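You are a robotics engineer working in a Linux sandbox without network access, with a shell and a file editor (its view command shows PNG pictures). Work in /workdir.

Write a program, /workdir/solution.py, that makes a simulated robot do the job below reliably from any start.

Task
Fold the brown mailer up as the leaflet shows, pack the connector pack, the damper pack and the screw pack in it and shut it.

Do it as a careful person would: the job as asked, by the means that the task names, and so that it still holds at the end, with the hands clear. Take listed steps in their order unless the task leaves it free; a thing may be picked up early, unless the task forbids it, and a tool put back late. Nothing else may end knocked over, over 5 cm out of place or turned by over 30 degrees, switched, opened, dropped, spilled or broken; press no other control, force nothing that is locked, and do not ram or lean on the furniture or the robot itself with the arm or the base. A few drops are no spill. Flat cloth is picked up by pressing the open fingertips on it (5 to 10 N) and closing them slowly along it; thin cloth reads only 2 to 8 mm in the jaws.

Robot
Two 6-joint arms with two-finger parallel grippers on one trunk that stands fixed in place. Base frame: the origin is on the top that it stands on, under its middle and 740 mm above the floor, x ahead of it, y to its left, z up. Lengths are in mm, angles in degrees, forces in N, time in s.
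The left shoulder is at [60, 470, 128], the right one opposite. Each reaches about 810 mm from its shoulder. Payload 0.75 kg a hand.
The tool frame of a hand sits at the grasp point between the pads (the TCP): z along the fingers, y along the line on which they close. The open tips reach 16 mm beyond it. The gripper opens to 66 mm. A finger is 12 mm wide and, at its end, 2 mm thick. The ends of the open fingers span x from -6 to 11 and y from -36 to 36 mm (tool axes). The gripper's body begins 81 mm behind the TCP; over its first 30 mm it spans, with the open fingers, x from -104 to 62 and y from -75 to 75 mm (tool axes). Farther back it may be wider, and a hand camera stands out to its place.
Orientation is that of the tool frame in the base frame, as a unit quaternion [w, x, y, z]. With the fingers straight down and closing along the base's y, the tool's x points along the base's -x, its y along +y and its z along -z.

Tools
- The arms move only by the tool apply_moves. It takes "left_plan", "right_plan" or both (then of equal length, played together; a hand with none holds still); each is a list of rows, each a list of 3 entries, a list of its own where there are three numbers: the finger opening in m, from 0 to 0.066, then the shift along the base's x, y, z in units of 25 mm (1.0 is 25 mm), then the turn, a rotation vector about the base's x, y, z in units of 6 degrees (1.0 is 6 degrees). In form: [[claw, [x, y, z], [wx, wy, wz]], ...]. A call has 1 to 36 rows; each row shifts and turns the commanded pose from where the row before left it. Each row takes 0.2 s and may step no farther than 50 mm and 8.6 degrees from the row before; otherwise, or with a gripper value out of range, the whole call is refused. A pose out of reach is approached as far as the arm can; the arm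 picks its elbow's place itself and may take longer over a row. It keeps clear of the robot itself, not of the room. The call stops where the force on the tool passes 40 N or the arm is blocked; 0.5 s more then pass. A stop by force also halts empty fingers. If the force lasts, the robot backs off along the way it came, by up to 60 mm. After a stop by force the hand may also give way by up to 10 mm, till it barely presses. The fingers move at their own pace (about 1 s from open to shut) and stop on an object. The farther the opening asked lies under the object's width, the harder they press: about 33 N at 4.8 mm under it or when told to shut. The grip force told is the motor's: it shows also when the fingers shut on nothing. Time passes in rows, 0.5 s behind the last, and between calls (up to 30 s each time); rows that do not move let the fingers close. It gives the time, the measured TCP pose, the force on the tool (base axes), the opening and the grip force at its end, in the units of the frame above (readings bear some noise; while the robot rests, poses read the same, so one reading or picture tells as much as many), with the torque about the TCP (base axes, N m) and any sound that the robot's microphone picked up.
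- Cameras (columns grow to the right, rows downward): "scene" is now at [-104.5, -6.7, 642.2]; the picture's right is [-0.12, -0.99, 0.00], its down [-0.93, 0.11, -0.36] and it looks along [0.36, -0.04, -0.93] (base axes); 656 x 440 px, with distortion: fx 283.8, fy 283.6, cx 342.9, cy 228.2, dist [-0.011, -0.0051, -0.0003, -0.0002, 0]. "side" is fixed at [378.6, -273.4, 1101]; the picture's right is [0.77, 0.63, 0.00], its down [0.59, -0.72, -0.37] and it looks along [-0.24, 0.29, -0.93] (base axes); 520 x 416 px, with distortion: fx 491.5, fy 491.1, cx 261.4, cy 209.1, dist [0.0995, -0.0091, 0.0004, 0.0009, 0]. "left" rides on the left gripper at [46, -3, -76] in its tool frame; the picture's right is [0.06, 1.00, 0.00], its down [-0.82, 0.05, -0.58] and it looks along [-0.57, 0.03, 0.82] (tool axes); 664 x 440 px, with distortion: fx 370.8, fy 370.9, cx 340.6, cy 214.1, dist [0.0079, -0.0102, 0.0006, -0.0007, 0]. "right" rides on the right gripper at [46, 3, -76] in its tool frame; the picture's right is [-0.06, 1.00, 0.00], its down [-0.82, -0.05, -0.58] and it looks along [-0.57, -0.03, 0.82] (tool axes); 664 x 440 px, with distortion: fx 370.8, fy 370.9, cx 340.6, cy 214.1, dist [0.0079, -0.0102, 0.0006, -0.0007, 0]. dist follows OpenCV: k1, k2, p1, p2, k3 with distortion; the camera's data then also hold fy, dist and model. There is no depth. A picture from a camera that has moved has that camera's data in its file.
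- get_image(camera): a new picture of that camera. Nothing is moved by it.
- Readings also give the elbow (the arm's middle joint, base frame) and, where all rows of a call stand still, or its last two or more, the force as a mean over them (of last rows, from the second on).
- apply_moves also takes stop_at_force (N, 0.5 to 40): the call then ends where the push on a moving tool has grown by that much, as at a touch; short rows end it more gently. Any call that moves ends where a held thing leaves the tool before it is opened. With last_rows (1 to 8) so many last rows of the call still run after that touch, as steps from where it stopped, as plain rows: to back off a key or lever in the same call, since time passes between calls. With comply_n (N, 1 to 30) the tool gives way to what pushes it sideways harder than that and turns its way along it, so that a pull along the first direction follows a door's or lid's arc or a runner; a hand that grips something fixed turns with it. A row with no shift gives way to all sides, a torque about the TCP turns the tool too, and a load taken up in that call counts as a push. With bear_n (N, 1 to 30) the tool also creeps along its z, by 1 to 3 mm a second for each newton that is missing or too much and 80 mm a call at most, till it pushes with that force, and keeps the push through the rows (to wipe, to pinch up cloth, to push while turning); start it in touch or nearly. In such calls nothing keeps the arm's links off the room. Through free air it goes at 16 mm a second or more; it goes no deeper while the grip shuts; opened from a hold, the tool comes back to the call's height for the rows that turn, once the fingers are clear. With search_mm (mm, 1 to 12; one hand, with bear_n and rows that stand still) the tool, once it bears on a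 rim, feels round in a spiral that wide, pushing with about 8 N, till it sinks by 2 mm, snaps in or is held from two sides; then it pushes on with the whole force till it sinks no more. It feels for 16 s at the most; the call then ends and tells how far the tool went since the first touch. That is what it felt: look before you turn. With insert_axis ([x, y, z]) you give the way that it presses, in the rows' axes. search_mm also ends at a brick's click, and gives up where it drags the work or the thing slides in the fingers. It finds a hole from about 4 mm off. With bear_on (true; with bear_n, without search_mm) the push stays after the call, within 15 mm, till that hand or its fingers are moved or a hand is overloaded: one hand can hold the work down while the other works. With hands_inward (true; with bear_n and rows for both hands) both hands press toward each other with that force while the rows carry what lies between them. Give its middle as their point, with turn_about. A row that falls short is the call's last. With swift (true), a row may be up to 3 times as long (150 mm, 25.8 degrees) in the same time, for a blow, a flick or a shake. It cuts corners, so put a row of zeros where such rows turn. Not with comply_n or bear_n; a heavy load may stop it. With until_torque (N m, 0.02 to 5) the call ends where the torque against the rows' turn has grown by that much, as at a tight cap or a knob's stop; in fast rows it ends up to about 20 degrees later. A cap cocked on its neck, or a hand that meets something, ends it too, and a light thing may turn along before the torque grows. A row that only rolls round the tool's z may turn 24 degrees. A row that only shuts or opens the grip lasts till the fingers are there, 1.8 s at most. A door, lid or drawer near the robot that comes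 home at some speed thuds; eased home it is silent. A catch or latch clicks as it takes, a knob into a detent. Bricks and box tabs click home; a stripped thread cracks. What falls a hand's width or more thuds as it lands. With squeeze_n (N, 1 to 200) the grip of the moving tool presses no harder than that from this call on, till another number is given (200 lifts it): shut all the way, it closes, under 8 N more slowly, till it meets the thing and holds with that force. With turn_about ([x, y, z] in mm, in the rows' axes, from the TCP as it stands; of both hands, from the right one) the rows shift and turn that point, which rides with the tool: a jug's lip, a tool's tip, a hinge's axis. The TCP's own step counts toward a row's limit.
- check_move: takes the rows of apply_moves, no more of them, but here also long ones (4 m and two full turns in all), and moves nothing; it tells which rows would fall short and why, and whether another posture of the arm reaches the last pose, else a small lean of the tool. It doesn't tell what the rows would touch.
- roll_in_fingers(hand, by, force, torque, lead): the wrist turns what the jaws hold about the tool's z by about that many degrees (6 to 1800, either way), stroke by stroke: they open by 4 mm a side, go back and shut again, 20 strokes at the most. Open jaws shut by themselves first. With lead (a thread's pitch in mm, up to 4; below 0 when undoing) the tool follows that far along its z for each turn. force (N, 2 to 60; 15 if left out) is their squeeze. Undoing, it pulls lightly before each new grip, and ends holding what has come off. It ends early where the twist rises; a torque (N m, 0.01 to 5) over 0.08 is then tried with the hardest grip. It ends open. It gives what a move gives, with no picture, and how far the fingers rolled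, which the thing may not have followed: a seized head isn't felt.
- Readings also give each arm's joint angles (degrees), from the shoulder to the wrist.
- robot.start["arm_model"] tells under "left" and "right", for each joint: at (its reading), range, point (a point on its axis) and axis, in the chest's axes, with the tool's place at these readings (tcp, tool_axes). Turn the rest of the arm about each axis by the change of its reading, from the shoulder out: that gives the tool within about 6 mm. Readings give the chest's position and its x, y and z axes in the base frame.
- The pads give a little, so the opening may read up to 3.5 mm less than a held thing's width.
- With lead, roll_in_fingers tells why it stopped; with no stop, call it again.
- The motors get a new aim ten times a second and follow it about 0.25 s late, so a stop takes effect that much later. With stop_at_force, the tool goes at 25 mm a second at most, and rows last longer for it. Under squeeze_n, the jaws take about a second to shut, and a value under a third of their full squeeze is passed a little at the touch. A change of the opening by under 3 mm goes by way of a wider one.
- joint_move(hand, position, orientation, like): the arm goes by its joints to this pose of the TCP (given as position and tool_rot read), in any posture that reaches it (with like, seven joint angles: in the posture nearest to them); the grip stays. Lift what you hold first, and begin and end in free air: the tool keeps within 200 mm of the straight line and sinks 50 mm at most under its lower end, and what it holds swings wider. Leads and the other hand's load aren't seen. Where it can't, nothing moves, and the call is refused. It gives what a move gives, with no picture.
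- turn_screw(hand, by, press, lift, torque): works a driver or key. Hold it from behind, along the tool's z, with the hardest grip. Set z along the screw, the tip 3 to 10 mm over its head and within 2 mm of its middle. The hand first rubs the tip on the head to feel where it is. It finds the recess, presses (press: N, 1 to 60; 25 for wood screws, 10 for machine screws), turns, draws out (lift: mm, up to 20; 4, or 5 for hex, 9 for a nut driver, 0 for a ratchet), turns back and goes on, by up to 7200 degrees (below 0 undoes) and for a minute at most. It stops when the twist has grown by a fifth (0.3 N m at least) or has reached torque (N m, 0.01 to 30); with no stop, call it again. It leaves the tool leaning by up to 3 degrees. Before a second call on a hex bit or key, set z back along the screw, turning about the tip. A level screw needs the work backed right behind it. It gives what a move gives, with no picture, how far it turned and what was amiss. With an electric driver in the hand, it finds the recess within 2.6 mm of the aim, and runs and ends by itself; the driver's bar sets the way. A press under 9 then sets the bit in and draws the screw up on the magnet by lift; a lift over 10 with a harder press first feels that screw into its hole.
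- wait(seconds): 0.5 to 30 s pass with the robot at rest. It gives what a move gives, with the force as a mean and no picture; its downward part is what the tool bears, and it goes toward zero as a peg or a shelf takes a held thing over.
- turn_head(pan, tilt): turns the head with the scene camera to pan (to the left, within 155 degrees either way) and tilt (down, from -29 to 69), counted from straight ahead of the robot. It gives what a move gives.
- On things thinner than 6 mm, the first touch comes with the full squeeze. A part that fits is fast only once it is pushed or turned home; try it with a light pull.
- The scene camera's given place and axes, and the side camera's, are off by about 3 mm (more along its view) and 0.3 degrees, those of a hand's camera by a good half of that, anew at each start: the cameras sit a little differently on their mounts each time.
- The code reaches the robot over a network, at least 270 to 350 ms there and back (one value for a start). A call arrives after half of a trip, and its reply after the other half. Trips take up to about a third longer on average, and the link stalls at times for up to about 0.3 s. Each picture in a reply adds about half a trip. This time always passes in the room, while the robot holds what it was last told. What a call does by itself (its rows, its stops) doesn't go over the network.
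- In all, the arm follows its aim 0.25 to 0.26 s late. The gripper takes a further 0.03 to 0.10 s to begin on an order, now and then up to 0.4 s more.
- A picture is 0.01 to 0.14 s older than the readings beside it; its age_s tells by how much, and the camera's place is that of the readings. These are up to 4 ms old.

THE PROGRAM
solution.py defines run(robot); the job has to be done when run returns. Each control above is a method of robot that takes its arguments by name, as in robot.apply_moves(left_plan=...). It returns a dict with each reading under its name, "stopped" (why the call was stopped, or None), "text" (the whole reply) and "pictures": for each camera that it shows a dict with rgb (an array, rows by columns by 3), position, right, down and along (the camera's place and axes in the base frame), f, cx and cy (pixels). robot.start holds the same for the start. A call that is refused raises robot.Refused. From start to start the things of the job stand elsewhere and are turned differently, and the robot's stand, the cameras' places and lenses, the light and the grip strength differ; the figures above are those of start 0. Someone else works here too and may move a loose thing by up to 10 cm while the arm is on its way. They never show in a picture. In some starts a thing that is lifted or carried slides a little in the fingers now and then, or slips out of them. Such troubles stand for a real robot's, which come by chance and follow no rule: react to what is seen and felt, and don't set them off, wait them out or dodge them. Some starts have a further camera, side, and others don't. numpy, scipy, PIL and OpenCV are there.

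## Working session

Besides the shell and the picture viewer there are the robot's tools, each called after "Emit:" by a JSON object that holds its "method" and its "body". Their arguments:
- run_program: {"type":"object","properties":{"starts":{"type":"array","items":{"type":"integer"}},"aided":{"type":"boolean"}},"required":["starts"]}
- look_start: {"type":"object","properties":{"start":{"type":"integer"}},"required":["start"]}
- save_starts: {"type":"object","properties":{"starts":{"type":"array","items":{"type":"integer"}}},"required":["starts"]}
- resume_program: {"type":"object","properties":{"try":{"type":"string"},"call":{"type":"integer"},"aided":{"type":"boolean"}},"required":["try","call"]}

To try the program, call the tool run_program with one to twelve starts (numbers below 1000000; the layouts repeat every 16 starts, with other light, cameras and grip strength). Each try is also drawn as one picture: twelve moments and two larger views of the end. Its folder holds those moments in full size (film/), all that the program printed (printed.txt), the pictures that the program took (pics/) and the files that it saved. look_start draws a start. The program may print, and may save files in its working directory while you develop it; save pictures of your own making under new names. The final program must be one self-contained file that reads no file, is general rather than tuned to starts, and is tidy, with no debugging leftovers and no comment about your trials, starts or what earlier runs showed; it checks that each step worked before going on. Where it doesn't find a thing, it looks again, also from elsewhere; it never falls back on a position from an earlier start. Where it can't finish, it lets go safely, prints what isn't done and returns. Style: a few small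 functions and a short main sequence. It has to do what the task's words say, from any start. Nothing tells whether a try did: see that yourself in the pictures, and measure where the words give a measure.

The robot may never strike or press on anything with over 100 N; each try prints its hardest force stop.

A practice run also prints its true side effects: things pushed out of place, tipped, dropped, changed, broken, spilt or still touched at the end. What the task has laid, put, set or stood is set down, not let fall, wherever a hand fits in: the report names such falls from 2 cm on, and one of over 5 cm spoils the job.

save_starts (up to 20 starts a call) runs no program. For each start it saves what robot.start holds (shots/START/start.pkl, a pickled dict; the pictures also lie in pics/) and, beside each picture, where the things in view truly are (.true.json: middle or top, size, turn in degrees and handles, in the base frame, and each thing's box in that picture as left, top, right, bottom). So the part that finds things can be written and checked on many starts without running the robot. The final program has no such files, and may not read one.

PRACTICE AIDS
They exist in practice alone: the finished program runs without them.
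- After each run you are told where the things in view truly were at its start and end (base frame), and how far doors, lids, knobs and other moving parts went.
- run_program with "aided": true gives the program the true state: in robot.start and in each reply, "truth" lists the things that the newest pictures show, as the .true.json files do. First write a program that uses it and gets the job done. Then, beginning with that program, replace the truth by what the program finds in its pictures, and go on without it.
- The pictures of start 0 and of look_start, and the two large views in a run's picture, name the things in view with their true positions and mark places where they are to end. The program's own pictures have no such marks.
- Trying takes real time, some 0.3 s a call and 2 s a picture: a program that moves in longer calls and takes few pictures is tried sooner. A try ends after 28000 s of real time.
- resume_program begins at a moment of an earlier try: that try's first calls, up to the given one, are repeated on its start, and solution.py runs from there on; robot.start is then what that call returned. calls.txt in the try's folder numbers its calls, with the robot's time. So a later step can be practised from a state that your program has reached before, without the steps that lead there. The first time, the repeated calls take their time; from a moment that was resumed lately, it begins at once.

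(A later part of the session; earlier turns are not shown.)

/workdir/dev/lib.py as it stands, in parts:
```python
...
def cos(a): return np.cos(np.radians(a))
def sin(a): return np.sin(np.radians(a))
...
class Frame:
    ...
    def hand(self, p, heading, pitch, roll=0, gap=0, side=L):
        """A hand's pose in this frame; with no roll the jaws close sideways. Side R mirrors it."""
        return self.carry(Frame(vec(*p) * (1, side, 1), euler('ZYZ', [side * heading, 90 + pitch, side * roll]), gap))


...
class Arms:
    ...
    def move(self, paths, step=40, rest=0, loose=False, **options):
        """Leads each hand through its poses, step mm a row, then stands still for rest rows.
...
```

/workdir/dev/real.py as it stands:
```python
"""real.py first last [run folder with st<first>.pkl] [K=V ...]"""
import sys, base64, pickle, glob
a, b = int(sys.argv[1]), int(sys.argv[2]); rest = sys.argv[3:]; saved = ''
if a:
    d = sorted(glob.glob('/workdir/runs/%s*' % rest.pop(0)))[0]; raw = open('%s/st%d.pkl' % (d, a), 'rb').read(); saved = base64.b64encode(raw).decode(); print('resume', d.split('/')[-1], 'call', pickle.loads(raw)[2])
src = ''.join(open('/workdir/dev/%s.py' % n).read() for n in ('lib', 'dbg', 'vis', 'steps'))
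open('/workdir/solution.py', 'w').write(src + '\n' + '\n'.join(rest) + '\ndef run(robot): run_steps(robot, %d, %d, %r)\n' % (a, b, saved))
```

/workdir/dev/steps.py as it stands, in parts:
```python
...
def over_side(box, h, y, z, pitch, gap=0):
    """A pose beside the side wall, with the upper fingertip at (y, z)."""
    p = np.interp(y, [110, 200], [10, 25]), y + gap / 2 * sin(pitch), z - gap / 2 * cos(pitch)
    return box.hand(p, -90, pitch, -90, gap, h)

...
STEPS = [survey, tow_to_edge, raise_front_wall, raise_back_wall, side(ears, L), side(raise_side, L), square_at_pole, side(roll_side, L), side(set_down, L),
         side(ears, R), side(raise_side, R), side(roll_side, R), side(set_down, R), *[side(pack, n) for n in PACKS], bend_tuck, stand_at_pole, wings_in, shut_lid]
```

```bash
cd /workdir && cat $(ls -dt runs/* | head -1)/log.txt | cut -c1-150
```

```text
== 7 roll_test call 103 Lbe=89 Lfe=89 Liw=2 Low=85 Lwt=3 bw=84 fw=89 lid=-13 box=84,-77,2/-41/0
223 l(12 78 54) e(3 -1 4) r1 F(-2 1 3) g55 | Liw=12 Low=89 Lwt=74
226 l(9 77 20) e(0 -3 4) r1 F(-3 2 0) g41 | Liw=50 Lwt=97 bw=86 tabL(57.0 11.0)
227 l(9 81 14) e(0 -3 2) r1 F(2 -2 2) g30 | Liw=61 tabL(68.6 5.1)
228 l(9 88 14) e(0 -5 6) r1 F(3 -5 5) g14 | Liw=103 Lwt=71 tabL(85.5 4.3)
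231 l(10 90 13) e(0 -3 5) r1 F(3 -4 3) g11 | Liw=108 tabL(89.3 4.2)
232 l(10 90 13) e(0 -3 5) r1 F(4 -4 3) g11 |  tabL(89.5 4.1)
233 l(10 90 13) e(0 -3 9) r1 F(0 -1 7) g11 | 
235 l(10 90 8) e(1 -4 8) r1 F(1 -4 6) g12 |  tabL(89.7 4.1)
236 l(10 90 4) e(1 -3 8) r1 F(-2 0 10) g11 |  tabL(89.8 4.1)
237 l(9 91 6) e(0 -2 -2) r0 F(1 -2 -1) g11 | Liw=106 Lwt=74 box=84,-76,2/-41/0 tabL(91.8 3.6)
239 l(10 92 7) e(0 -1 -1) r1 F(0 -1 -2) g15 |  tabL(90.7 3.6)
240 l(11 93 8) e(1 0 0) r0 F(0 0 -1) g26 | Liw=104 tabL(90.7 3.5)
== end call 115 Lbe=90 Lfe=90 Liw=104 Low=90 Lwt=75 bw=86 fw=88 lid=-13 box=84,-76,2/-41/0
```

```bash
cd /workdir/dev && cat > e9.py <<'E'
def roll_test(arms, eyes, h=L):
    box, clicks = eyes.box, arms.clicks
    def roll(b):
        r, pitch = np.interp(b, [90, 150], [35, 57]), np.interp(b, [0, 90, 140], [35, 52, 90])
        y, z = 98.2 - 6.8 * sin(min(b, 90)) - (r - 3) * sin(b) + 2 * cos(b), 64.7 + 6.8 * cos(min(b, 90)) + r * cos(b) + 2 * sin(b)
        return over_side(box, h, y, z, pitch, 58 if b < 90 else (103 - y) / sin(pitch))
    for b in ((20, 45, 70, 90), (110, 130, 150), (160,)):
        arms.move({h: [roll(x) for x in b]}, step=8, loose=True)
    def clamp(z, gap): return box.hand((10, 98, z), -90, 93, -90, gap, h)
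    for z, g in ((15, 22), (18, 14), (18, 0), (8, 0), (8, 12), (8, 26)): arms.move({h: clamp(z, g)}, rest=2, loose=True)
STEPS[7] = roll_test
E
python3 real.py 7 7 038_start1 "SNAP=None" "$(cat e9.py)"
```

```text
resume 038_start1 call 103
```

Emit:
{"method": "resume_program", "body": {"try": "038_start1", "call": 103, "aided": true}}

```text
start 1: the program ran to its end; ended at 240 s after 11 calls; force stops 0; side effects: spares box front is still touched; spares box back is still touched; picture: runs/040_start1/film.png
truly, at the start (base frame, mm): brown mailer middle [180.0, -43.0, 2.0], turned 66.0 degrees; connector pack middle [141.0, 334.0, 28.0], turned 86.0 degrees; brown mailer inside top [177.0, -41.0, 3.0], turned 66.0 degrees; damper pack middle [220.0, 330.0, 23.0], turned 91.0 degrees; screw pack middle [62.0, 338.0, 22.0], turned 81.0 degrees; parts board middle [138.0, 334.0, 6.0], turned 87.0 degrees; brown mailer right inner wall middle [262.0, 139.0, 2.0], turned to 0.0 degrees (shut 90.0, open 0.0); brown mailer right wall top middle [248.0, 107.0, 2.0], turned to 0.0 degrees (shut 90.0, open 0.0); brown mailer left front ear middle [212.0, -190.0, 2.0], turned to -0.0 degrees (shut 90.0, open 0.0); brown mailer right outer wall middle [233.0, 76.0, 2.0], turned to -0.0 degrees (shut 90.0, open 0.0); brown mailer right back ear middle [149.0, 104.0, 2.0], turned to 0.0 degrees (shut 90.0, open 0.0); brown mailer right lid wing middle [61.0, 132.0, 2.0], turned to 0.0 degrees (shut 90.0, open 0.0); brown mailer left inner wall middle [98.0, -225.0, 2.0], turned to 0.0 degrees (shut 90.0, open 0.0); brown mailer right front ear middle [311.0, 31.0, 2.0], turned to -0.0 degrees (shut 90.0, open 0.0); brown mailer left wall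 top middle [113.0, -193.0, 2.0], turned to 0.0 degrees (shut 90.0, open 0.0)
truly, at the end (base frame, mm): brown mailer middle [85.0, -74.0, 2.0], turned 50.0 degrees; connector pack middle [141.0, 334.0, 28.0], turned 86.0 degrees; brown mailer inside top [82.0, -71.0, 3.0], turned 50.0 degrees; damper pack middle [220.0, 330.0, 23.0], turned 91.0 degrees; screw pack middle [62.0, 338.0, 22.0], turned 81.0 degrees; brown mailer right front ear middle [172.0, -23.0, 32.0], turned to 89.5 degrees (shut 90.0, open 0.0); brown mailer right outer wall middle [149.0, 1.0, 33.0], turned to 89.6 degrees (shut 90.0, open 0.0); brown mailer right inner wall middle [144.0, -4.0, 35.0], turned to 100.7 degrees (shut 90.0, open 0.0); brown mailer right wall top middle [147.0, -1.0, 65.0], turned to 78.6 degrees (shut 90.0, open 0.0); brown mailer right back ear middle [120.0, 21.0, 33.0], turned to 89.5 degrees (shut 90.0, open 0.0); brown mailer left front ear middle [52.0, -205.0, 32.0], turned to -1.1 degrees (shut 90.0, open 0.0); brown mailer front wall middle [130.0, -113.0, 33.0], turned to 88.6 degrees (shut 90.0, open 0.0); brown mailer left outer wall middle [1.0, -173.0, 2.0], turned to 0.4 degrees (shut 90.0, open 0.0); brown mailer back wall middle [39.0, -35.0, 33.0], turned to 87.1 degrees (shut 90.0, open 0.0); brown mailer left wall top middle [-22.0, -200.0, 2.0], turned to -0.0 degrees (shut 90.0, open 0.0); brown mailer left back ear middle [-40.0, -127.0, 32.0], turned to -1.0 degrees (shut 90.0, open 0.0)
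truly, parts that move: brown mailer right inner wall turns from 90 (shut) to 0 (open) degrees: 0 at the start, 0 to 110.2 on the way, 100.7 at the end; brown mailer right wall top turns from 90 (shut) to 0 (open) degrees: 0 at the start, 0 to 98 on the way, 78.6 at the end; brown mailer left front ear turns from 90 (shut) to 0 (open) degrees: -0 at the start, -1.1 to -0 on the way, -1.1 at the end; brown mailer right outer wall turns from 90 (shut) to 0 (open) degrees: -0 at the start, -0 to 90.3 on the way, 89.6 at the end; brown mailer right back ear turns from 90 (shut) to 0 (open) degrees: 0 at the start, 0 to 89.9 on the way, 89.5 at the end; brown mailer right lid wing turns from 90 (shut) to 0 (open) degrees: 0 at the start, 0 to 0.3 on the way, 0.2 at the end; brown mailer left inner wall turns from 90 (shut) to 0 (open) degrees: 0 at the start, 0 to 0 on the way, 0 at the end; brown mailer right front ear turns from 90 (shut) to 0 (open) degrees: -0 at the start, -0 to 89.9 on the way, 89.5 at the end
```

```bash
cd /workdir && cat $(ls -dt runs/* | head -1)/log.txt | cut -c1-150 | tail -n +4
```

```text
227 l(9 81 14) e(0 -3 2) r1 F(2 -2 2) g30 | Liw=61 tabL(68.5 5.1)
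   !! stopped in row 3 (left hand): the held thing left the tool; the commanded pose is now the measured one
229 l(9 85 16) e(-3 -8 1) r1 F(1 -2 0) g24 | Liw=85 Lwt=81 box=84,-75,2/-40/0 tabL(76.6 5.0)
230 l(9 85 16) e(-3 -8 1) r1 F(4 -5 4) g22 | Lwt=83 box=84,-74,2/-40/0 tabL(77.5 4.5)
   !! stopped in row 3 (left hand): the held thing left the tool; the commanded pose is now the measured one
232 l(8 89 17) e(-4 -3 -1) r1 F(0 0 0) g14 | Liw=108 Lwt=70 box=85,-74,2/-40/0 tabL(89.5 4.1)
233 l(10 91 17) e(-2 -1 -1) r0 F(-3 0 1) g15 | 
235 l(10 91 18) e(-2 -2 0) r0 F(-4 1 0) g9 | Liw=110 tabL(91.9 4.0)
236 l(10 91 17) e(-2 -2 9) r0 F(-8 4 18) g9 |  tabL(91.8 4.0)
238 l(11 91 7) e(-1 -2 -1) r0 F(0 -2 1) g12 | Liw=101 Lwt=78 tabL(90.7 3.1)
240 l(13 93 7) e(1 1 -1) r0 F(1 1 0) g26 |  tabL(90.8 3.1)
== end call 114 Lbe=90 Lfe=90 Liw=101 Low=90 Lwt=79 bw=87 fw=89 lid=-13 box=85,-74,2/-40/0
```

```bash
cd /workdir/dev && ls -la && cat lib.py
```

```text
total 3196
drwxr-xr-x 2 agent agent    4096 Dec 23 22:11 .
drwxr-xr-x 7 agent agent    4096 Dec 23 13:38 ..
-rwxr-xr-x 1 agent agent     285 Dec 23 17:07 all.sh
-rw-r--r-- 1 agent agent 2995328 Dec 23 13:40 blank_med.npy
-rw-r--r-- 1 agent agent    2536 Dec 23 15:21 cal.py
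-rw-r--r-- 1 agent agent    1495 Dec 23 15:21 cal2.py
-rw-r--r-- 1 agent agent    1198 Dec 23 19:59 clear.py
-rw-r--r-- 1 agent agent     909 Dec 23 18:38 crop.py
-rw-r--r-- 1 agent agent    1202 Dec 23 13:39 cv0.py
-rw-r--r-- 1 agent agent    6926 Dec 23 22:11 dbg.py
-rw-r--r-- 1 agent agent    1216 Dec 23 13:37 e1.py
-rw-r--r-- 1 agent agent     993 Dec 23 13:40 e2.py
-rw-r--r-- 1 agent agent    1494 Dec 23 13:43 e3.py
-rw-r--r-- 1 agent agent    1316 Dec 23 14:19 e4.py
-rw-r--r-- 1 agent agent     716 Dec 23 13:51 e5.py
-rw-r--r-- 1 agent agent    1602 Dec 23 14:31 e6.py
-rw-r--r-- 1 agent agent     738 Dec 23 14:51 e7.py
-rw-r--r-- 1 agent agent     961 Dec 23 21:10 e8.py
-rw-r--r-- 1 agent agent     743 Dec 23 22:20 e9.py
-rw-r--r-- 1 agent agent    4731 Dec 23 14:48 hist.pkl
-rwxr-xr-x 1 agent agent     145 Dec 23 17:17 l.sh
-rw-r--r-- 1 agent agent    1199 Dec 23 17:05 layouts.pkl
-rw-r--r-- 1 agent agent    8176 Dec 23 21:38 lib.py
-rw-r--r-- 1 agent agent    5434 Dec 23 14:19 lib0.py
-rw-r--r-- 1 agent agent    6864 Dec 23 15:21 lib1.py
-rw-r--r-- 1 agent agent    6805 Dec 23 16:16 lib2.py
-rw-r--r-- 1 agent agent    1496 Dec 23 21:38 loc.py
-rw-r--r-- 1 agent agent       0 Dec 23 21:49 log.txt
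-rw-r--r-- 1 agent agent     815 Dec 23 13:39 mont.py
-rw-r--r-- 1 agent agent    1030 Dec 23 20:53 pk.py
-rw-r--r-- 1 agent agent     631 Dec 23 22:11 real.py
-rwxr-xr-x 1 agent agent     226 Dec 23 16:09 show.sh
-rw-r--r-- 1 agent agent   19205 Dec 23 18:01 sim.py
-rw-r--r-- 1 agent agent   14600 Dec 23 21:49 steps.py
-rw-r--r-- 1 agent agent    8715 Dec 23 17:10 steps1.py
-rw-r--r-- 1 agent agent    9009 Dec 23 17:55 steps2.py
-rw-r--r-- 1 agent agent   12544 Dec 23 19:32 steps3.py
-rw-r--r-- 1 agent agent   14085 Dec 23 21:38 steps4.py
-rwxr-xr-x 1 agent agent     347 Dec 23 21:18 sum.sh
-rw-r--r-- 1 agent agent    2076 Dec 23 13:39 t1.py
-rw-r--r-- 1 agent agent     786 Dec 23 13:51 t2.py
-rw-r--r-- 1 agent agent   12850 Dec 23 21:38 vis.py
-rw-r--r-- 1 agent agent    3514 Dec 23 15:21 vis1.py
import re

import cv2
import numpy as np
from scipy.optimize import least_squares
from scipy.spatial.transform import Rotation as Rot

L, R = 1, -1
NAME = {L: 'left', R: 'right'}
TIP = np.array([4., 0, 16])
PLAY = np.array([.12, .5, .43, .24, .22, .2])


class Trouble(Exception):
    """A step did not work."""


def expect(fact, problem):
    if not fact:
        raise Trouble(problem)


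def vec(*v): return np.array(v, float)
def cos(a): return np.cos(np.radians(a))
def sin(a): return np.sin(np.radians(a))
def euler(axes, angles): return Rot.from_euler(axes, angles, degrees=True)
def at_most(length, v): return v * length / max(length, np.linalg.norm(v))
def flat(x, y, yaw): return Frame(vec(x, y, 0), euler('z', yaw))


class Frame:
    """A place and axes; for a hand, those of its fingertips, with the gap between them."""

    def __init__(self, at, rot, gap=0):
        self.at, self.rot, self.gap = at, rot, gap

    @property
    def yaw(self): return np.degrees(np.arctan2(*self.rot.apply([1, 0, 0])[1::-1]))
    def world(self, p): return self.at + self.rot.apply(p)
    def local(self, p): return self.rot.inv().apply(p - self.at)
    def shifted(self, x=0, y=0, z=0): return Frame(self.at + (x, y, z), self.rot, self.gap)
    def back(self, by): return Frame(self.world((0, 0, -by)), self.rot, self.gap)
    def opened(self, gap): return Frame(self.at, self.rot, gap)
    def carry(self, other): return Frame(self.world(other.at), self.rot * other.rot, other.gap)
    def relative(self, other): return Frame(self.local(other.at), self.rot.inv() * other.rot, other.gap)

    def hinged(self, point, axis, angle):
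        rot = self.rot * Rot.from_rotvec(vec(*axis) * angle, degrees=True)
        return Frame(self.world(point) - rot.apply(point), rot)

    def hand(self, p, heading, pitch, roll=0, gap=0, side=L):
        """A hand's pose in this frame; with no roll the jaws close sideways. Side R mirrors it."""
        return self.carry(Frame(vec(*p) * (1, side, 1), euler('ZYZ', [side * heading, 90 + pitch, side * roll]), gap))


def shoulder(h): return vec(60, 470 * h, 128)


def forward(h, q):
    fore = euler('ZY', [q[0], q[1] + q[2]])
    tool = fore * euler('ZYZ', q[3:])
    elbow = shoulder(h) + euler('ZY', q[:2]).apply([60, 0, 300])
    return Frame(elbow + fore.apply([0, 0, 300]) + tool.apply(TIP + (0, 0, 199.7)), tool)


def joints(h, pose):
    wrist = pose.world(-TIP - (0, 0, 199.7)) - shoulder(h)
    span, upper, crank = min(np.linalg.norm(wrist), 605), np.hypot(60, 300), np.arctan2(60, 300)
    waist = np.arctan2(wrist[1], wrist[0])
    lean = np.arctan2(np.hypot(*wrist[:2]), wrist[2]) - np.arccos((upper ** 2 + span ** 2 - 300 ** 2) / (2 * upper * span))
    bend = np.arccos((span ** 2 - upper ** 2 - 300 ** 2) / (600 * upper))
    hand = (Rot.from_euler('ZY', [waist, lean + bend]).inv() * pose.rot).as_euler('ZYZ')
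    return np.degrees(np.r_[waist, lean - crank, bend + crank, hand])


def droop(q):
    """By how many degrees each joint gives way under the arm's own weight."""
    _, a, b, c, d, _ = (q + np.eye(7, 6)).T
    height = 486 * cos(a) - 97 * sin(a) + (351 + 100 * cos(d)) * cos(a + b) - 100 * sin(a + b) * sin(d) * cos(c)
    return (height[6] - height[:6]) * (0, .092, .068, .266, .139, 0)


def with_offsets(h, pose, offsets):
    q = joints(h, pose)
    moved = forward(h, q + offsets)
    return Frame(pose.at + moved.at - forward(h, q).at, moved.rot, pose.gap)


def between(h, start, end, n):
    """n steps from start to end: the tips go straight, the wrist turns by its joints."""
    turns = np.linspace(joints(h, start), joints(h, end), n + 1)
    places = np.linspace([*start.at, start.gap], [*end.at, end.gap], n + 1)
    return [Frame(p[:3], forward(h, q).rot, p[3]) for p, q in zip(places, turns)]


def rows_needed(h, start, end, step):
    way = between(h, start, end, 6)
    swing = 6 * max(np.degrees((b.rot * a.rot.inv()).magnitude()) for a, b in zip(way, way[1:]))
    return int(max(swing / 7.8, np.linalg.norm(end.at - start.at) / step, abs(end.gap - start.gap) / 13)) + 1


class Arms:
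    """Moves the hands through poses, allowing for the joints' offsets, droop and friction."""

    def __init__(self, robot):
        self.robot, self.now, self.clicks = robot, robot.start, 0
        self.offsets = {h: np.zeros(6) for h in NAME}
        self.goal = {h: self.reading(h) for h in NAME}
        self.restart()

    def restart(self):
        """At the start and after a stop, the robot's aim is where the hands are."""
        self.lead = {h: np.zeros(6) for h in NAME}
        self.goal = {h: self.pose(h).opened(self.goal[h].gap) for h in NAME}
        self.sent = {h: with_offsets(h, self.reading(h), -droop(joints(h, self.reading(h)))) for h in NAME}

    def reading(self, h):
        rot = Rot.from_quat(np.roll(self.now[NAME[h] + '_tool_rot'], -1))
        return Frame(self.now[NAME[h] + '_position'] + rot.apply(TIP), rot, self.now[NAME[h] + '_finger_gap'])

    def pose(self, h): return with_offsets(h, self.reading(h), self.offsets[h])
    def force(self, h): return vec(*self.now[NAME[h] + '_wrist_force'])

    def row(self, h, pose):
        q = joints(h, pose)
        self.lead[h] = np.clip(self.lead[h] + 2 * (q - joints(h, self.goal[h])), -PLAY, PLAY)
        old, new = self.sent[h], with_offsets(h, pose, self.lead[h] - droop(q) - self.offsets[h])
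        shift = at_most(49, new.world(-TIP) - old.world(-TIP))
        turn = at_most(8.5, (new.rot * old.rot.inv()).as_rotvec(degrees=True))
        rot = Rot.from_rotvec(turn, degrees=True) * old.rot
        self.sent[h], self.goal[h] = Frame(old.world(-TIP) + shift + rot.apply(TIP), rot), pose
        note_joints(h, joints(h, new))  # DBG
        return [float(np.clip(pose.gap, 0, 66)) / 1000, (shift / 25).tolist(), (turn / 6).tolist()]

    def move(self, paths, step=40, rest=0, loose=False, **options):
        """Leads each hand through its poses, step mm a row, then stands still for rest rows.

        With loose, the fingers only guide the work, and the move goes on where it slides out of them."""
        moved = list(paths)  # DBG
        paths = {h: [self.goal[h], *np.ravel(paths.get(h, []))] for h in NAME}
        poses = []
        for k in range(max(map(len, paths.values())) - 1):
            legs = {h: (p[min(k, len(p) - 1)], p[min(k + 1, len(p) - 1)]) for h, p in paths.items()}
            n = max(rows_needed(h, *leg, step) for h, leg in legs.items())
            poses += zip(*[between(h, *leg, n)[1:] for h, leg in legs.items()])
        poses += poses[-1:] * rest
        while poses:
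            plans = {NAME[h] + '_plan': [self.row(h, p[i]) for p in poses[:36]] for i, h in enumerate(paths)}
            self.now = self.robot.apply_moves(**plans, **options)
            note(self, moved)  # DBG
            self.clicks += self.now['text'].count('click')
            if self.now['stopped'] or 'out of reach' in self.now['text']:
                self.restart()
                slid = re.search(r'row (\d+).*left the tool', self.now['text'])
                expect(loose and slid, self.now['stopped'] or 'a pose is out of reach')
                poses = poses[int(slid[1]) - 1:]
            else:
                poses = poses[36:]

    def settle(self, h):
        """Gives the robot the hand's aim outright, which clears what stops have added to it."""
        aim = self.sent[h]
        self.now = self.robot.joint_move(hand=NAME[h], position=aim.world(-TIP).tolist(), orientation=np.roll(aim.rot.as_quat(), 1).tolist(),
                                         like=self.now[NAME[h] + '_joint angles'])

    def pinch(self, *hands):
        self.move({h: self.goal[h].opened(0) for h in hands}, rest=2)
        expect(all(1 < self.reading(h).gap < 9 for h in hands), 'the card is not between the fingers')

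    def press(self, h, force):
        """Lowers the aim until the hand presses down with about that force."""
        for _ in range(10):
            short = force - self.force(h)[2]
            if short < 2:
                return
            self.move({h: self.goal[h].shifted(z=-np.clip(short * .4, 2, 5))})
        raise Trouble('the hand found nothing to press on')
```

```bash
cd /workdir/dev && cat steps.py
```

```text
TABLE = flat(0, 0, 0)
PACKING_PLACE = flat(190, 10, 35)
def front(box, angle): return box.hinged((59.2, 0, 1.5), (0, -1, 0), angle)
def rear(box, angle): return box.hinged((-59.2, 0, 1.5), (0, 1, 0), angle)
def lid_at(box, angle): return box.carry(Frame(vec(-59.2, 0, 64.3), euler('y', angle)))
def glide(box, goal, n=4): return [flat(*p) for p in np.linspace([*box.at[:2], box.yaw], [*goal.at[:2], goal.yaw], n + 1)[1:]]
def aside(h): return TABLE.hand((300, 260, 170), -75, 65, -30, 66, h)
def wall_grip(box, h, angle, gap=0): return front(box, angle).hand((90, 58, 1.5), 204, 0, -90, gap, h)

def survey(arms, eyes):
    arms.robot.turn_head(pan=0, tilt=63)
    arms.move({h: aside(h) for h in NAME}, rest=1)
    views = [eyes.look(h) for h in (None, L, R)]
    eyes.search(views[0])
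    eyes.fit(views[:1], [(eyes.mailer, 'place', vec(10, 10, 3))])
    over = flat(*eyes.box.at[:2], 0)
    for pose in (((40, 120, 160), -90, 25, -130), ((-30, 100, 110), -90, 55, -90), ((-30, 90, 130), -90, 90, -90),
                 ((0, 150, 120), -90, 90, 0), ((120, 100, 100), -135, 70, 0)):
        arms.move({h: over.hand(*pose, 66, h) for h in NAME}, rest=1)
        views += [eyes.look(h) for h in NAME]
    eyes.calibrate(views)
    eyes.edge = table_edge(views[0])
    note_fit(eyes, views, (), {}); log(eyes.edge, arms.offsets)  # DBG

def tow_to_edge(arms, eyes):
    for _ in range(4):
        box = eyes.box
        way = (eyes.edge + 4, -190) - box.world((59, -30, 0))[:2]
        if abs(way[0]) < 12 and abs(way[1]) < 45:
            return
        pin = TABLE.hand(box.world((20, 0, 3)), 70, 80, 0)
        arms.move({R: [pin.shifted(z=70), pin.shifted(z=10), pin.shifted(z=-3)], L: aside(L)})
        stroke = way * (1.05 + 14 / np.linalg.norm(way))
        parts = int(np.linalg.norm(stroke) / 45) + 1
        for _ in range(parts):
            arms.press(R, 8)
            arms.move({R: arms.goal[R].shifted(*stroke / parts)}, step=8)
        here = Frame(arms.pose(R).at, pin.rot)
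        arms.move({R: [here, here.shifted(z=30), aside(R)]})
        eyes.mailer['place'] += (*way, 0)
        eyes.locate(NAME)
    raise Trouble('tow')

def raise_front_wall(arms, eyes):
    box, goal = eyes.box, flat(295, -200, -15)
    grip = TABLE.hand((92, -75, 1.5), 135, 0, 90)
    shut, pin = front(box, 35).carry(grip), TABLE.hand(box.world((0, 10, 3)), -70, 48)
    def near(x, z): return shut.shifted(*box.rot.apply((x, 0, z))).opened(66)
    arms.move({R: [near(10, 50), near(32, 25), near(32, -10)], L: [pin.shifted(z=70), pin.shifted(z=12), pin.shifted(z=-6)]})
    arms.press(L, 10)
    arms.move({R: [near(-10, -10), shut]}, step=15)
    arms.pinch(R)
    arms.move({R: [front(b, a).carry(grip) for b, a in zip([box] + glide(box, goal), (60, 70, 80, 90, 102))], L: [pin.shifted(z=50), aside(L)]})
    arms.move({R: [front(goal, a).carry(grip) for a in (80, 60)]})
    free = arms.goal[R].opened(26)
    arms.move({R: [free, free.back(40).shifted(z=50), aside(R)]})
    eyes.mailer.update(front=50, place=vec(*goal.at[:2], goal.yaw))
    eyes.locate(NAME, 'front')

def take_front_wall(arms, eyes, h):
    def grip(angle, gap=0): return wall_grip(eyes.box, h, angle, gap)
    ready = grip(min(eyes.mailer['front'], 88), 40)
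    arms.move({h: [grip(88, 40).back(130), ready.back(55)]})
    arms.move({h: [ready.opened(24), ready.opened(0), ready.opened(0), grip(88)]}, step=20)
    arms.pinch(h)
    eyes.mailer['front'] = 88

def carry(arms, eyes, h, *goals):
    """The hand that grips the mailer slides it through the goals."""
    arms.move({h: arms.goal[h].shifted(z=arms.pose(h).at[2] + 1 - arms.goal[h].at[2])})
    grip = eyes.box.relative(arms.goal[h])
    way = [eyes.box] + [b for start, goal in zip((eyes.box, *goals), goals) for b in glide(start, goal)]
    arms.move({h: [b.carry(grip) for b in way]})
    eyes.mailer['place'] = vec(*way[-1].at[:2], way[-1].yaw)

def park(arms, eyes, h, *goals):
    carry(arms, eyes, h, *goals)
    arms.press(h, 10)
    snap(arms, 'parked', el=40, dist=800)

def let_go(arms, h):
    free = Frame(arms.pose(h).at, arms.goal[h].rot)
    arms.move({h: [free, free.opened(24), free.opened(24).back(70), aside(h)]})

def raise_back_wall(arms, eyes):
    take_front_wall(arms, eyes, R)
    carry(arms, eyes, R, flat(295, -210, -60), flat(eyes.edge - 46, -150, -90))
    arms.move({R: [wall_grip(eyes.box, R, a) for a in (105, 120, 138, 138, 120, 100, 78)]})
    free = arms.goal[R].opened(24)
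    arms.move({R: [free, free.back(70), eyes.box.hand((90, 0, 150), 180, 60, 90)]})
    eyes.mailer['front'] = 67
    box = eyes.locate([L], 'front')
    hold, steep = box.hand((18, 10, 4), 180, 60, 90), box.hand((5, 10, 20), 180, 72, 90)
    def push(angle, r, y=10, swing=0, off=2): return box.hand(rear(TABLE, angle).world((-59.2 - r, y, -off)), -swing, np.interp(angle, [0, 30, 70, 110, 165], [30, 15, 15, 22, 38]))
    under = push(0, 222, 66, 20, 20)
    arms.move({R: [steep.shifted(z=80), steep, hold.shifted(z=15)], L: [under.shifted(y=25, z=110), under.shifted(y=25), under]})
    arms.move({R: hold.shifted(z=-8)}, step=10)
    arms.press(R, 18)
    arms.move({L: [push(*p) for p in ((8, 220, 66, 20), (20, 215, 60, 20), (35, 205, 50, 20), (50, 190, 40, 15), (65, 170, 25, 10), (75, 120, 10, 10), (75, 50, 10, 10))]}, step=25)
    arms.move({L: [push(a, 50) for a in (120, 135, 145, 152)]}, step=6, rest=2)
    arms.move({L: [push(a, 52, off=6) for a in (150, 125, 100, 75)]}, step=20)
    arms.move({R: [hold.shifted(z=5), hold.back(20).shifted(z=20), hold.back(70).shifted(z=30), hold.back(140), aside(R)], L: [push(70, 70, off=70), push(70, 70, 150, 20, 100), aside(L)]})
    eyes.mailer.update(back=65, lid=-13)
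    eyes.locate(NAME, 'front', 'back', 'lid')

def fold_ear(arms, box, h, end):
    def push(angle, off=7, z=24):
        p = (end * (59.2 - 42 * sin(angle) + off * cos(angle)), 95 + 42 * cos(angle) + off * sin(angle) / 3, z)
        return box.hand(p, -90 + end * np.interp(angle, [-20, 45, 120, 160], [-25, 0, 0, 12]), 38, -90, side=h)
    arms.move({h: [push(-20, 22).back(20).shifted(z=60), push(-20, 22).back(20), push(-20, 22)]})
    arms.move({h: [push(a) for a in (*range(-10, 160, 20), 165)]}, step=10)
    arms.move({h: [push(a) for a in (140, 115, 90)] + [push(90).back(100), aside(h)]}, step=20)

def ears(arms, eyes, h):
    take_front_wall(arms, eyes, -h)
    for ear, end, y in (('front ear', 1, -70), ('back ear', -1, -70 - 45 * h)):
        park(arms, eyes, -h, flat(240, y, -25 * h))
        fold_ear(arms, eyes.locate([h], 'back', 'lid'), h, end)
        eyes.mailer[ear, h] = 80
    eyes.mailer['back'] -= 10 * (h == L)

def over_side(box, h, y, z, pitch, gap=0):
    """A pose beside the side wall, with the upper fingertip at (y, z)."""
    p = np.interp(y, [110, 200], [10, 25]), y + gap / 2 * sin(pitch), z - gap / 2 * cos(pitch)
    return box.hand(p, -90, pitch, -90, gap, h)

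def under_flap(box, h, angle, pitch=0): return over_side(box, h, 98.2 + 105 * cos(angle - 2), 1.5 + 105 * sin(angle - 2), pitch or 10 + angle / 4)

def raise_side(arms, eyes, h):
    park(arms, eyes, -h, flat(eyes.edge - 58, -60, -25 * h))
    box = eyes.locate([h], 'back', 'lid')
    arms.move({h: [over_side(box, h, *p) for p in ((265, 110, 30), (265, 40, 15), (255, -25, 10), (205, -25, 10))]})
    arms.move({h: [under_flap(box, h, a) for a in (0, 15, 30, 45, 60, 75, 90, 96)]}, step=15)

def square_at_pole(arms, eyes):
    box, outward = eyes.box, flat(0, 0, -40)
    arms.move({L: [under_flap(box, L, a) for a in (75, 55, 40)] + [over_side(box, L, 230, 110, 30), aside(L)]}, step=25)
    carry(arms, eyes, R, *[outward.carry(flat(x, y, 0)) for x, y in ((245, -55), (185, 35), (120, -5), (100, -10))])
    arms.move({R: Frame(arms.pose(R).at + outward.world((2, 0, 0)), arms.goal[R].rot)})
    arms.press(R, 12)
    eyes.mailer.update({'place': vec(83, -76, -43), 'back': 87, 'lid': -13, ('outer', L): 42})
    box = eyes.locate([L], 'back', 'lid', ('outer', L))
    arms.move({L: [over_side(box, L, 235, 130, 35), over_side(box, L, 228, 50, 30)]})
    arms.move({L: [under_flap(box, L, a, 30) for a in (30, 45, 60, 75, 90)]}, step=15)

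def roll_side(arms, eyes, h):
    box, clicks = eyes.box, arms.clicks
    def roll(b):
        r, pitch = np.interp(b, [90, 150], [35, 57]), np.interp(b, [0, 90, 140], [35, 52, 90])
        y, z = 98.2 - 6.8 * sin(min(b, 90)) - (r - 3) * sin(b) + 2 * cos(b), 64.7 + 6.8 * cos(min(b, 90)) + r * cos(b) + 2 * sin(b)
        return over_side(box, h, y, z, pitch, 58 if b < 90 else (103 - y) / sin(pitch))
    for b in ((20, 45, 70, 90), (110, 130, 150), (160,), (170, 180)):
        arms.move({h: [roll(x) for x in b]}, step=8, loose=True)
    arms.move({h: arms.goal[h].opened(0)}, rest=3, loose=True)
    free = arms.goal[h].opened(26)
    top = box.hand((5, 93, 66), -90, 90, -90, 0, h)
    arms.move({h: [free, free.back(75), top.shifted(z=15)]}, loose=True)
    arms.move({h: top.shifted(z=-4)}, step=8)
    arms.press(h, 20)
    arms.move({h: [top.shifted(z=25), aside(h)]})
    expect(arms.clicks > clicks, 'the tabs did not click home')
    eyes.mailer.update({(name, h): 90 for name in ('front ear', 'back ear', 'outer', 'top', 'inner')}, back=88)

def set_down(arms, eyes, h):
    park(arms, eyes, -h, flat(240, -20, 10) if h == L else PACKING_PLACE)
    let_go(arms, -h)
    for k in NAME: arms.settle(k)
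    eyes.locate(NAME, 'lid')

def pack_grip(name, place, spare): return place.hand((0, 0, PACKS[name][2] - 12), 180, 80, 180, PACKS[name][1] + spare)
def over_pack(name, place, height): return pack_grip(name, place, 40).shifted(*place.rot.apply((-25, 0, height))).opened(66)

def pick_pack(arms, eyes, name):
    place = None
    for _ in range(8):
        if not place:
            arms.move({L: aside(L)})
            place, height = find_pack(eyes.look(), name, 140, 200, 300), 90
            expect(place, 'the pack is not to be seen')
            arms.move({L: over_pack(name, place, 120)})
        arms.move({L: over_pack(name, place, height)}, rest=1)
        guess, place = place, find_pack(eyes.look(L), name, *place.at[:2], 90)
        if place and height < 40 and np.linalg.norm(place.at - guess.at) < 5:
            grip = pack_grip(name, place, 12)
            arms.move({L: [grip.shifted(z=22), grip]}, step=10, stop_at_force=12)
            arms.move({L: grip.opened(0)}, rest=2)
            expect(abs(arms.pose(L).gap - PACKS[name][1]) < 5, 'the fingers missed the pack')
            return
        height = 35
    raise Trouble('the pack was not found')

SLOTS = {'connector': (-51, -8), 'damper': (6, -8), 'screw': (54, 8)}
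def pack(arms, eyes, name):
    pick_pack(arms, eyes, name)
    box, (y, lean) = eyes.locate([R], 'lid'), SLOTS[name]
    slot = box.carry(Frame(vec(-3, y, 5), euler('x', lean)))
    down, free = pack_grip(name, slot, 0).opened(0), pack_grip(name, slot, 5)
    arms.move({L: [arms.goal[L].shifted(z=80), down.shifted(*box.rot.apply((60, 100 - y, 90))), down.shifted(*box.rot.apply((20, 0, 85))), down.shifted(z=70)]})
    note_held(arms, name)  # DBG
    arms.move({L: down}, step=10)
    arms.move({L: free}, rest=2)
    above = box.hand((10, y / 2, 95), 180, 55, 180, 66)
    arms.move({L: [free.shifted(z=60), above]}, step=20, rest=1)
    find_pack(eyes.look(L), name, *slot.at[:2], 90)
    arms.move({L: [above.back(50), aside(L)]})

def bend_tuck(arms, eyes):
    eyes.locate(NAME, 'lid')
    take_front_wall(arms, eyes, L)
    park(arms, eyes, L, flat(265, -10, 25))
    box, lean = eyes.locate([R], 'lid', 'tuck'), eyes.mailer['lid']
    def grip(lid, tuck, gap=0): return lid_at(box, lid).hinged((0, 0, 113), (0, 1, 0), tuck).hand((0, 60, 143), -90, 30, 0, gap, R)
    ready = grip(lean, eyes.mailer['tuck'], 60)
    arms.move({R: [ready.back(110), ready.back(40)]})
    arms.move({R: ready}, step=15)
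    arms.pinch(R)
    arms.move({R: [grip(lean, a) for a in (20, 40, 60, 80, 100, 122)]})
    arms.move({R: [grip(lean, a) for a in (100, 80, 60)]})
    free = arms.goal[R].opened(40)
    arms.move({R: [free, free.back(110), aside(R)]})
    eyes.mailer['tuck'] = 57

def stand_at_pole(arms, eyes):
    park(arms, eyes, L, flat(180, -16, 0), flat(122, -16, 0))
    let_go(arms, L)

def wings_in(arms, eyes):
    box, lean = eyes.locate(NAME, 'lid', 'tuck'), eyes.mailer['lid']
    def grip(h, lid, wing, gap=0, box=box): return lid_at(box, lid).hinged((0, 87 * h, 0), (0, 0, -h), wing).hand((0, 117, 58), -90, 46, 0, gap, h)
    ready = {h: grip(h, lean, 0, 50) for h in NAME}
    arms.move({h: [ready[h].shifted(90, 35 * h, 48), ready[h].shifted(-10, 5 * h, 48)] for h in NAME})
    arms.move({h: [ready[h], ready[h].opened(5)] for h in NAME}, step=15, rest=2)
    arms.move({h: [grip(h, lean, a, 5 * (a < 50)) for a in (5, 10, 15, 20, 30, 45, 50, 70, 92)] for h in NAME}, loose=True)
    arms.pinch(L, R)
    arms.move({h: [grip(h, a, 92) for a in (0, 10, 20, 30, 38)] + [grip(h, 38, 92, box=flat(111, -14, 0))] for h in NAME}, step=10)
    eyes.mailer.update({'place': vec(111, -14, 0), 'lid': 38, ('wing', L): 90, ('wing', R): 90})
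    snap(arms, 'in', az=box.yaw + 70, el=20)

def leave_wing(arms, h):
    free = arms.goal[h].opened(18)
    arms.move({h: free}, rest=2)
    arms.move({h: [free.back(58), aside(h).opened(0), aside(h)]})

def shut_lid(arms, eyes):
    leave_wing(arms, L)
    box = eyes.locate([L], 'lid', 'tuck')
    def astride(lid, pitch, gap, z): return lid_at(box, lid).hand((-2 + gap / 2 * sin(pitch), 15, z + gap / 2 * cos(pitch)), 0, pitch, 90, gap)
    start = astride(38, 36, 58, 88)
    arms.move({L: [start.back(70).shifted(y=100, z=30), start.back(70)]})
    arms.move({L: start}, step=10)
    snap(arms, 'start', az=box.yaw + 80, el=10)
    leave_wing(arms, R)
    for p in ((44, 51, 47, 86), (50, 66, 36, 82), (56, 66, 36, 82), (62, 66, 36, 82), (69, 66, 36, 82), (73, 32, 46, 86), (82, 20, 55, 88), (92, 10, 60, 88)):
        arms.move({L: astride(*p)}, step=8, loose=True)
        snap(arms, 'tuck', az=box.yaw - 80, el=10)
    arms.press(L, 10)
    arms.move({L: [arms.goal[L].shifted(z=50), aside(L)]}, step=20)
    eyes.mailer.update(dict.fromkeys(PANELS, 90))
    eyes.locate(NAME, 'lid')
    snap(arms, 'end', az=box.yaw - 40, el=25)

def side(f, h):
    g = lambda arms, eyes: f(arms, eyes, h)
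    g.__name__ = f.__name__ + NAME.get(h, h)
    return g

STEPS = [survey, tow_to_edge, raise_front_wall, raise_back_wall, side(ears, L), side(raise_side, L), square_at_pole, side(roll_side, L), side(set_down, L),
         side(ears, R), side(raise_side, R), side(roll_side, R), side(set_down, R), *[side(pack, n) for n in PACKS], bend_tuck, stand_at_pole, wings_in, shut_lid]
```

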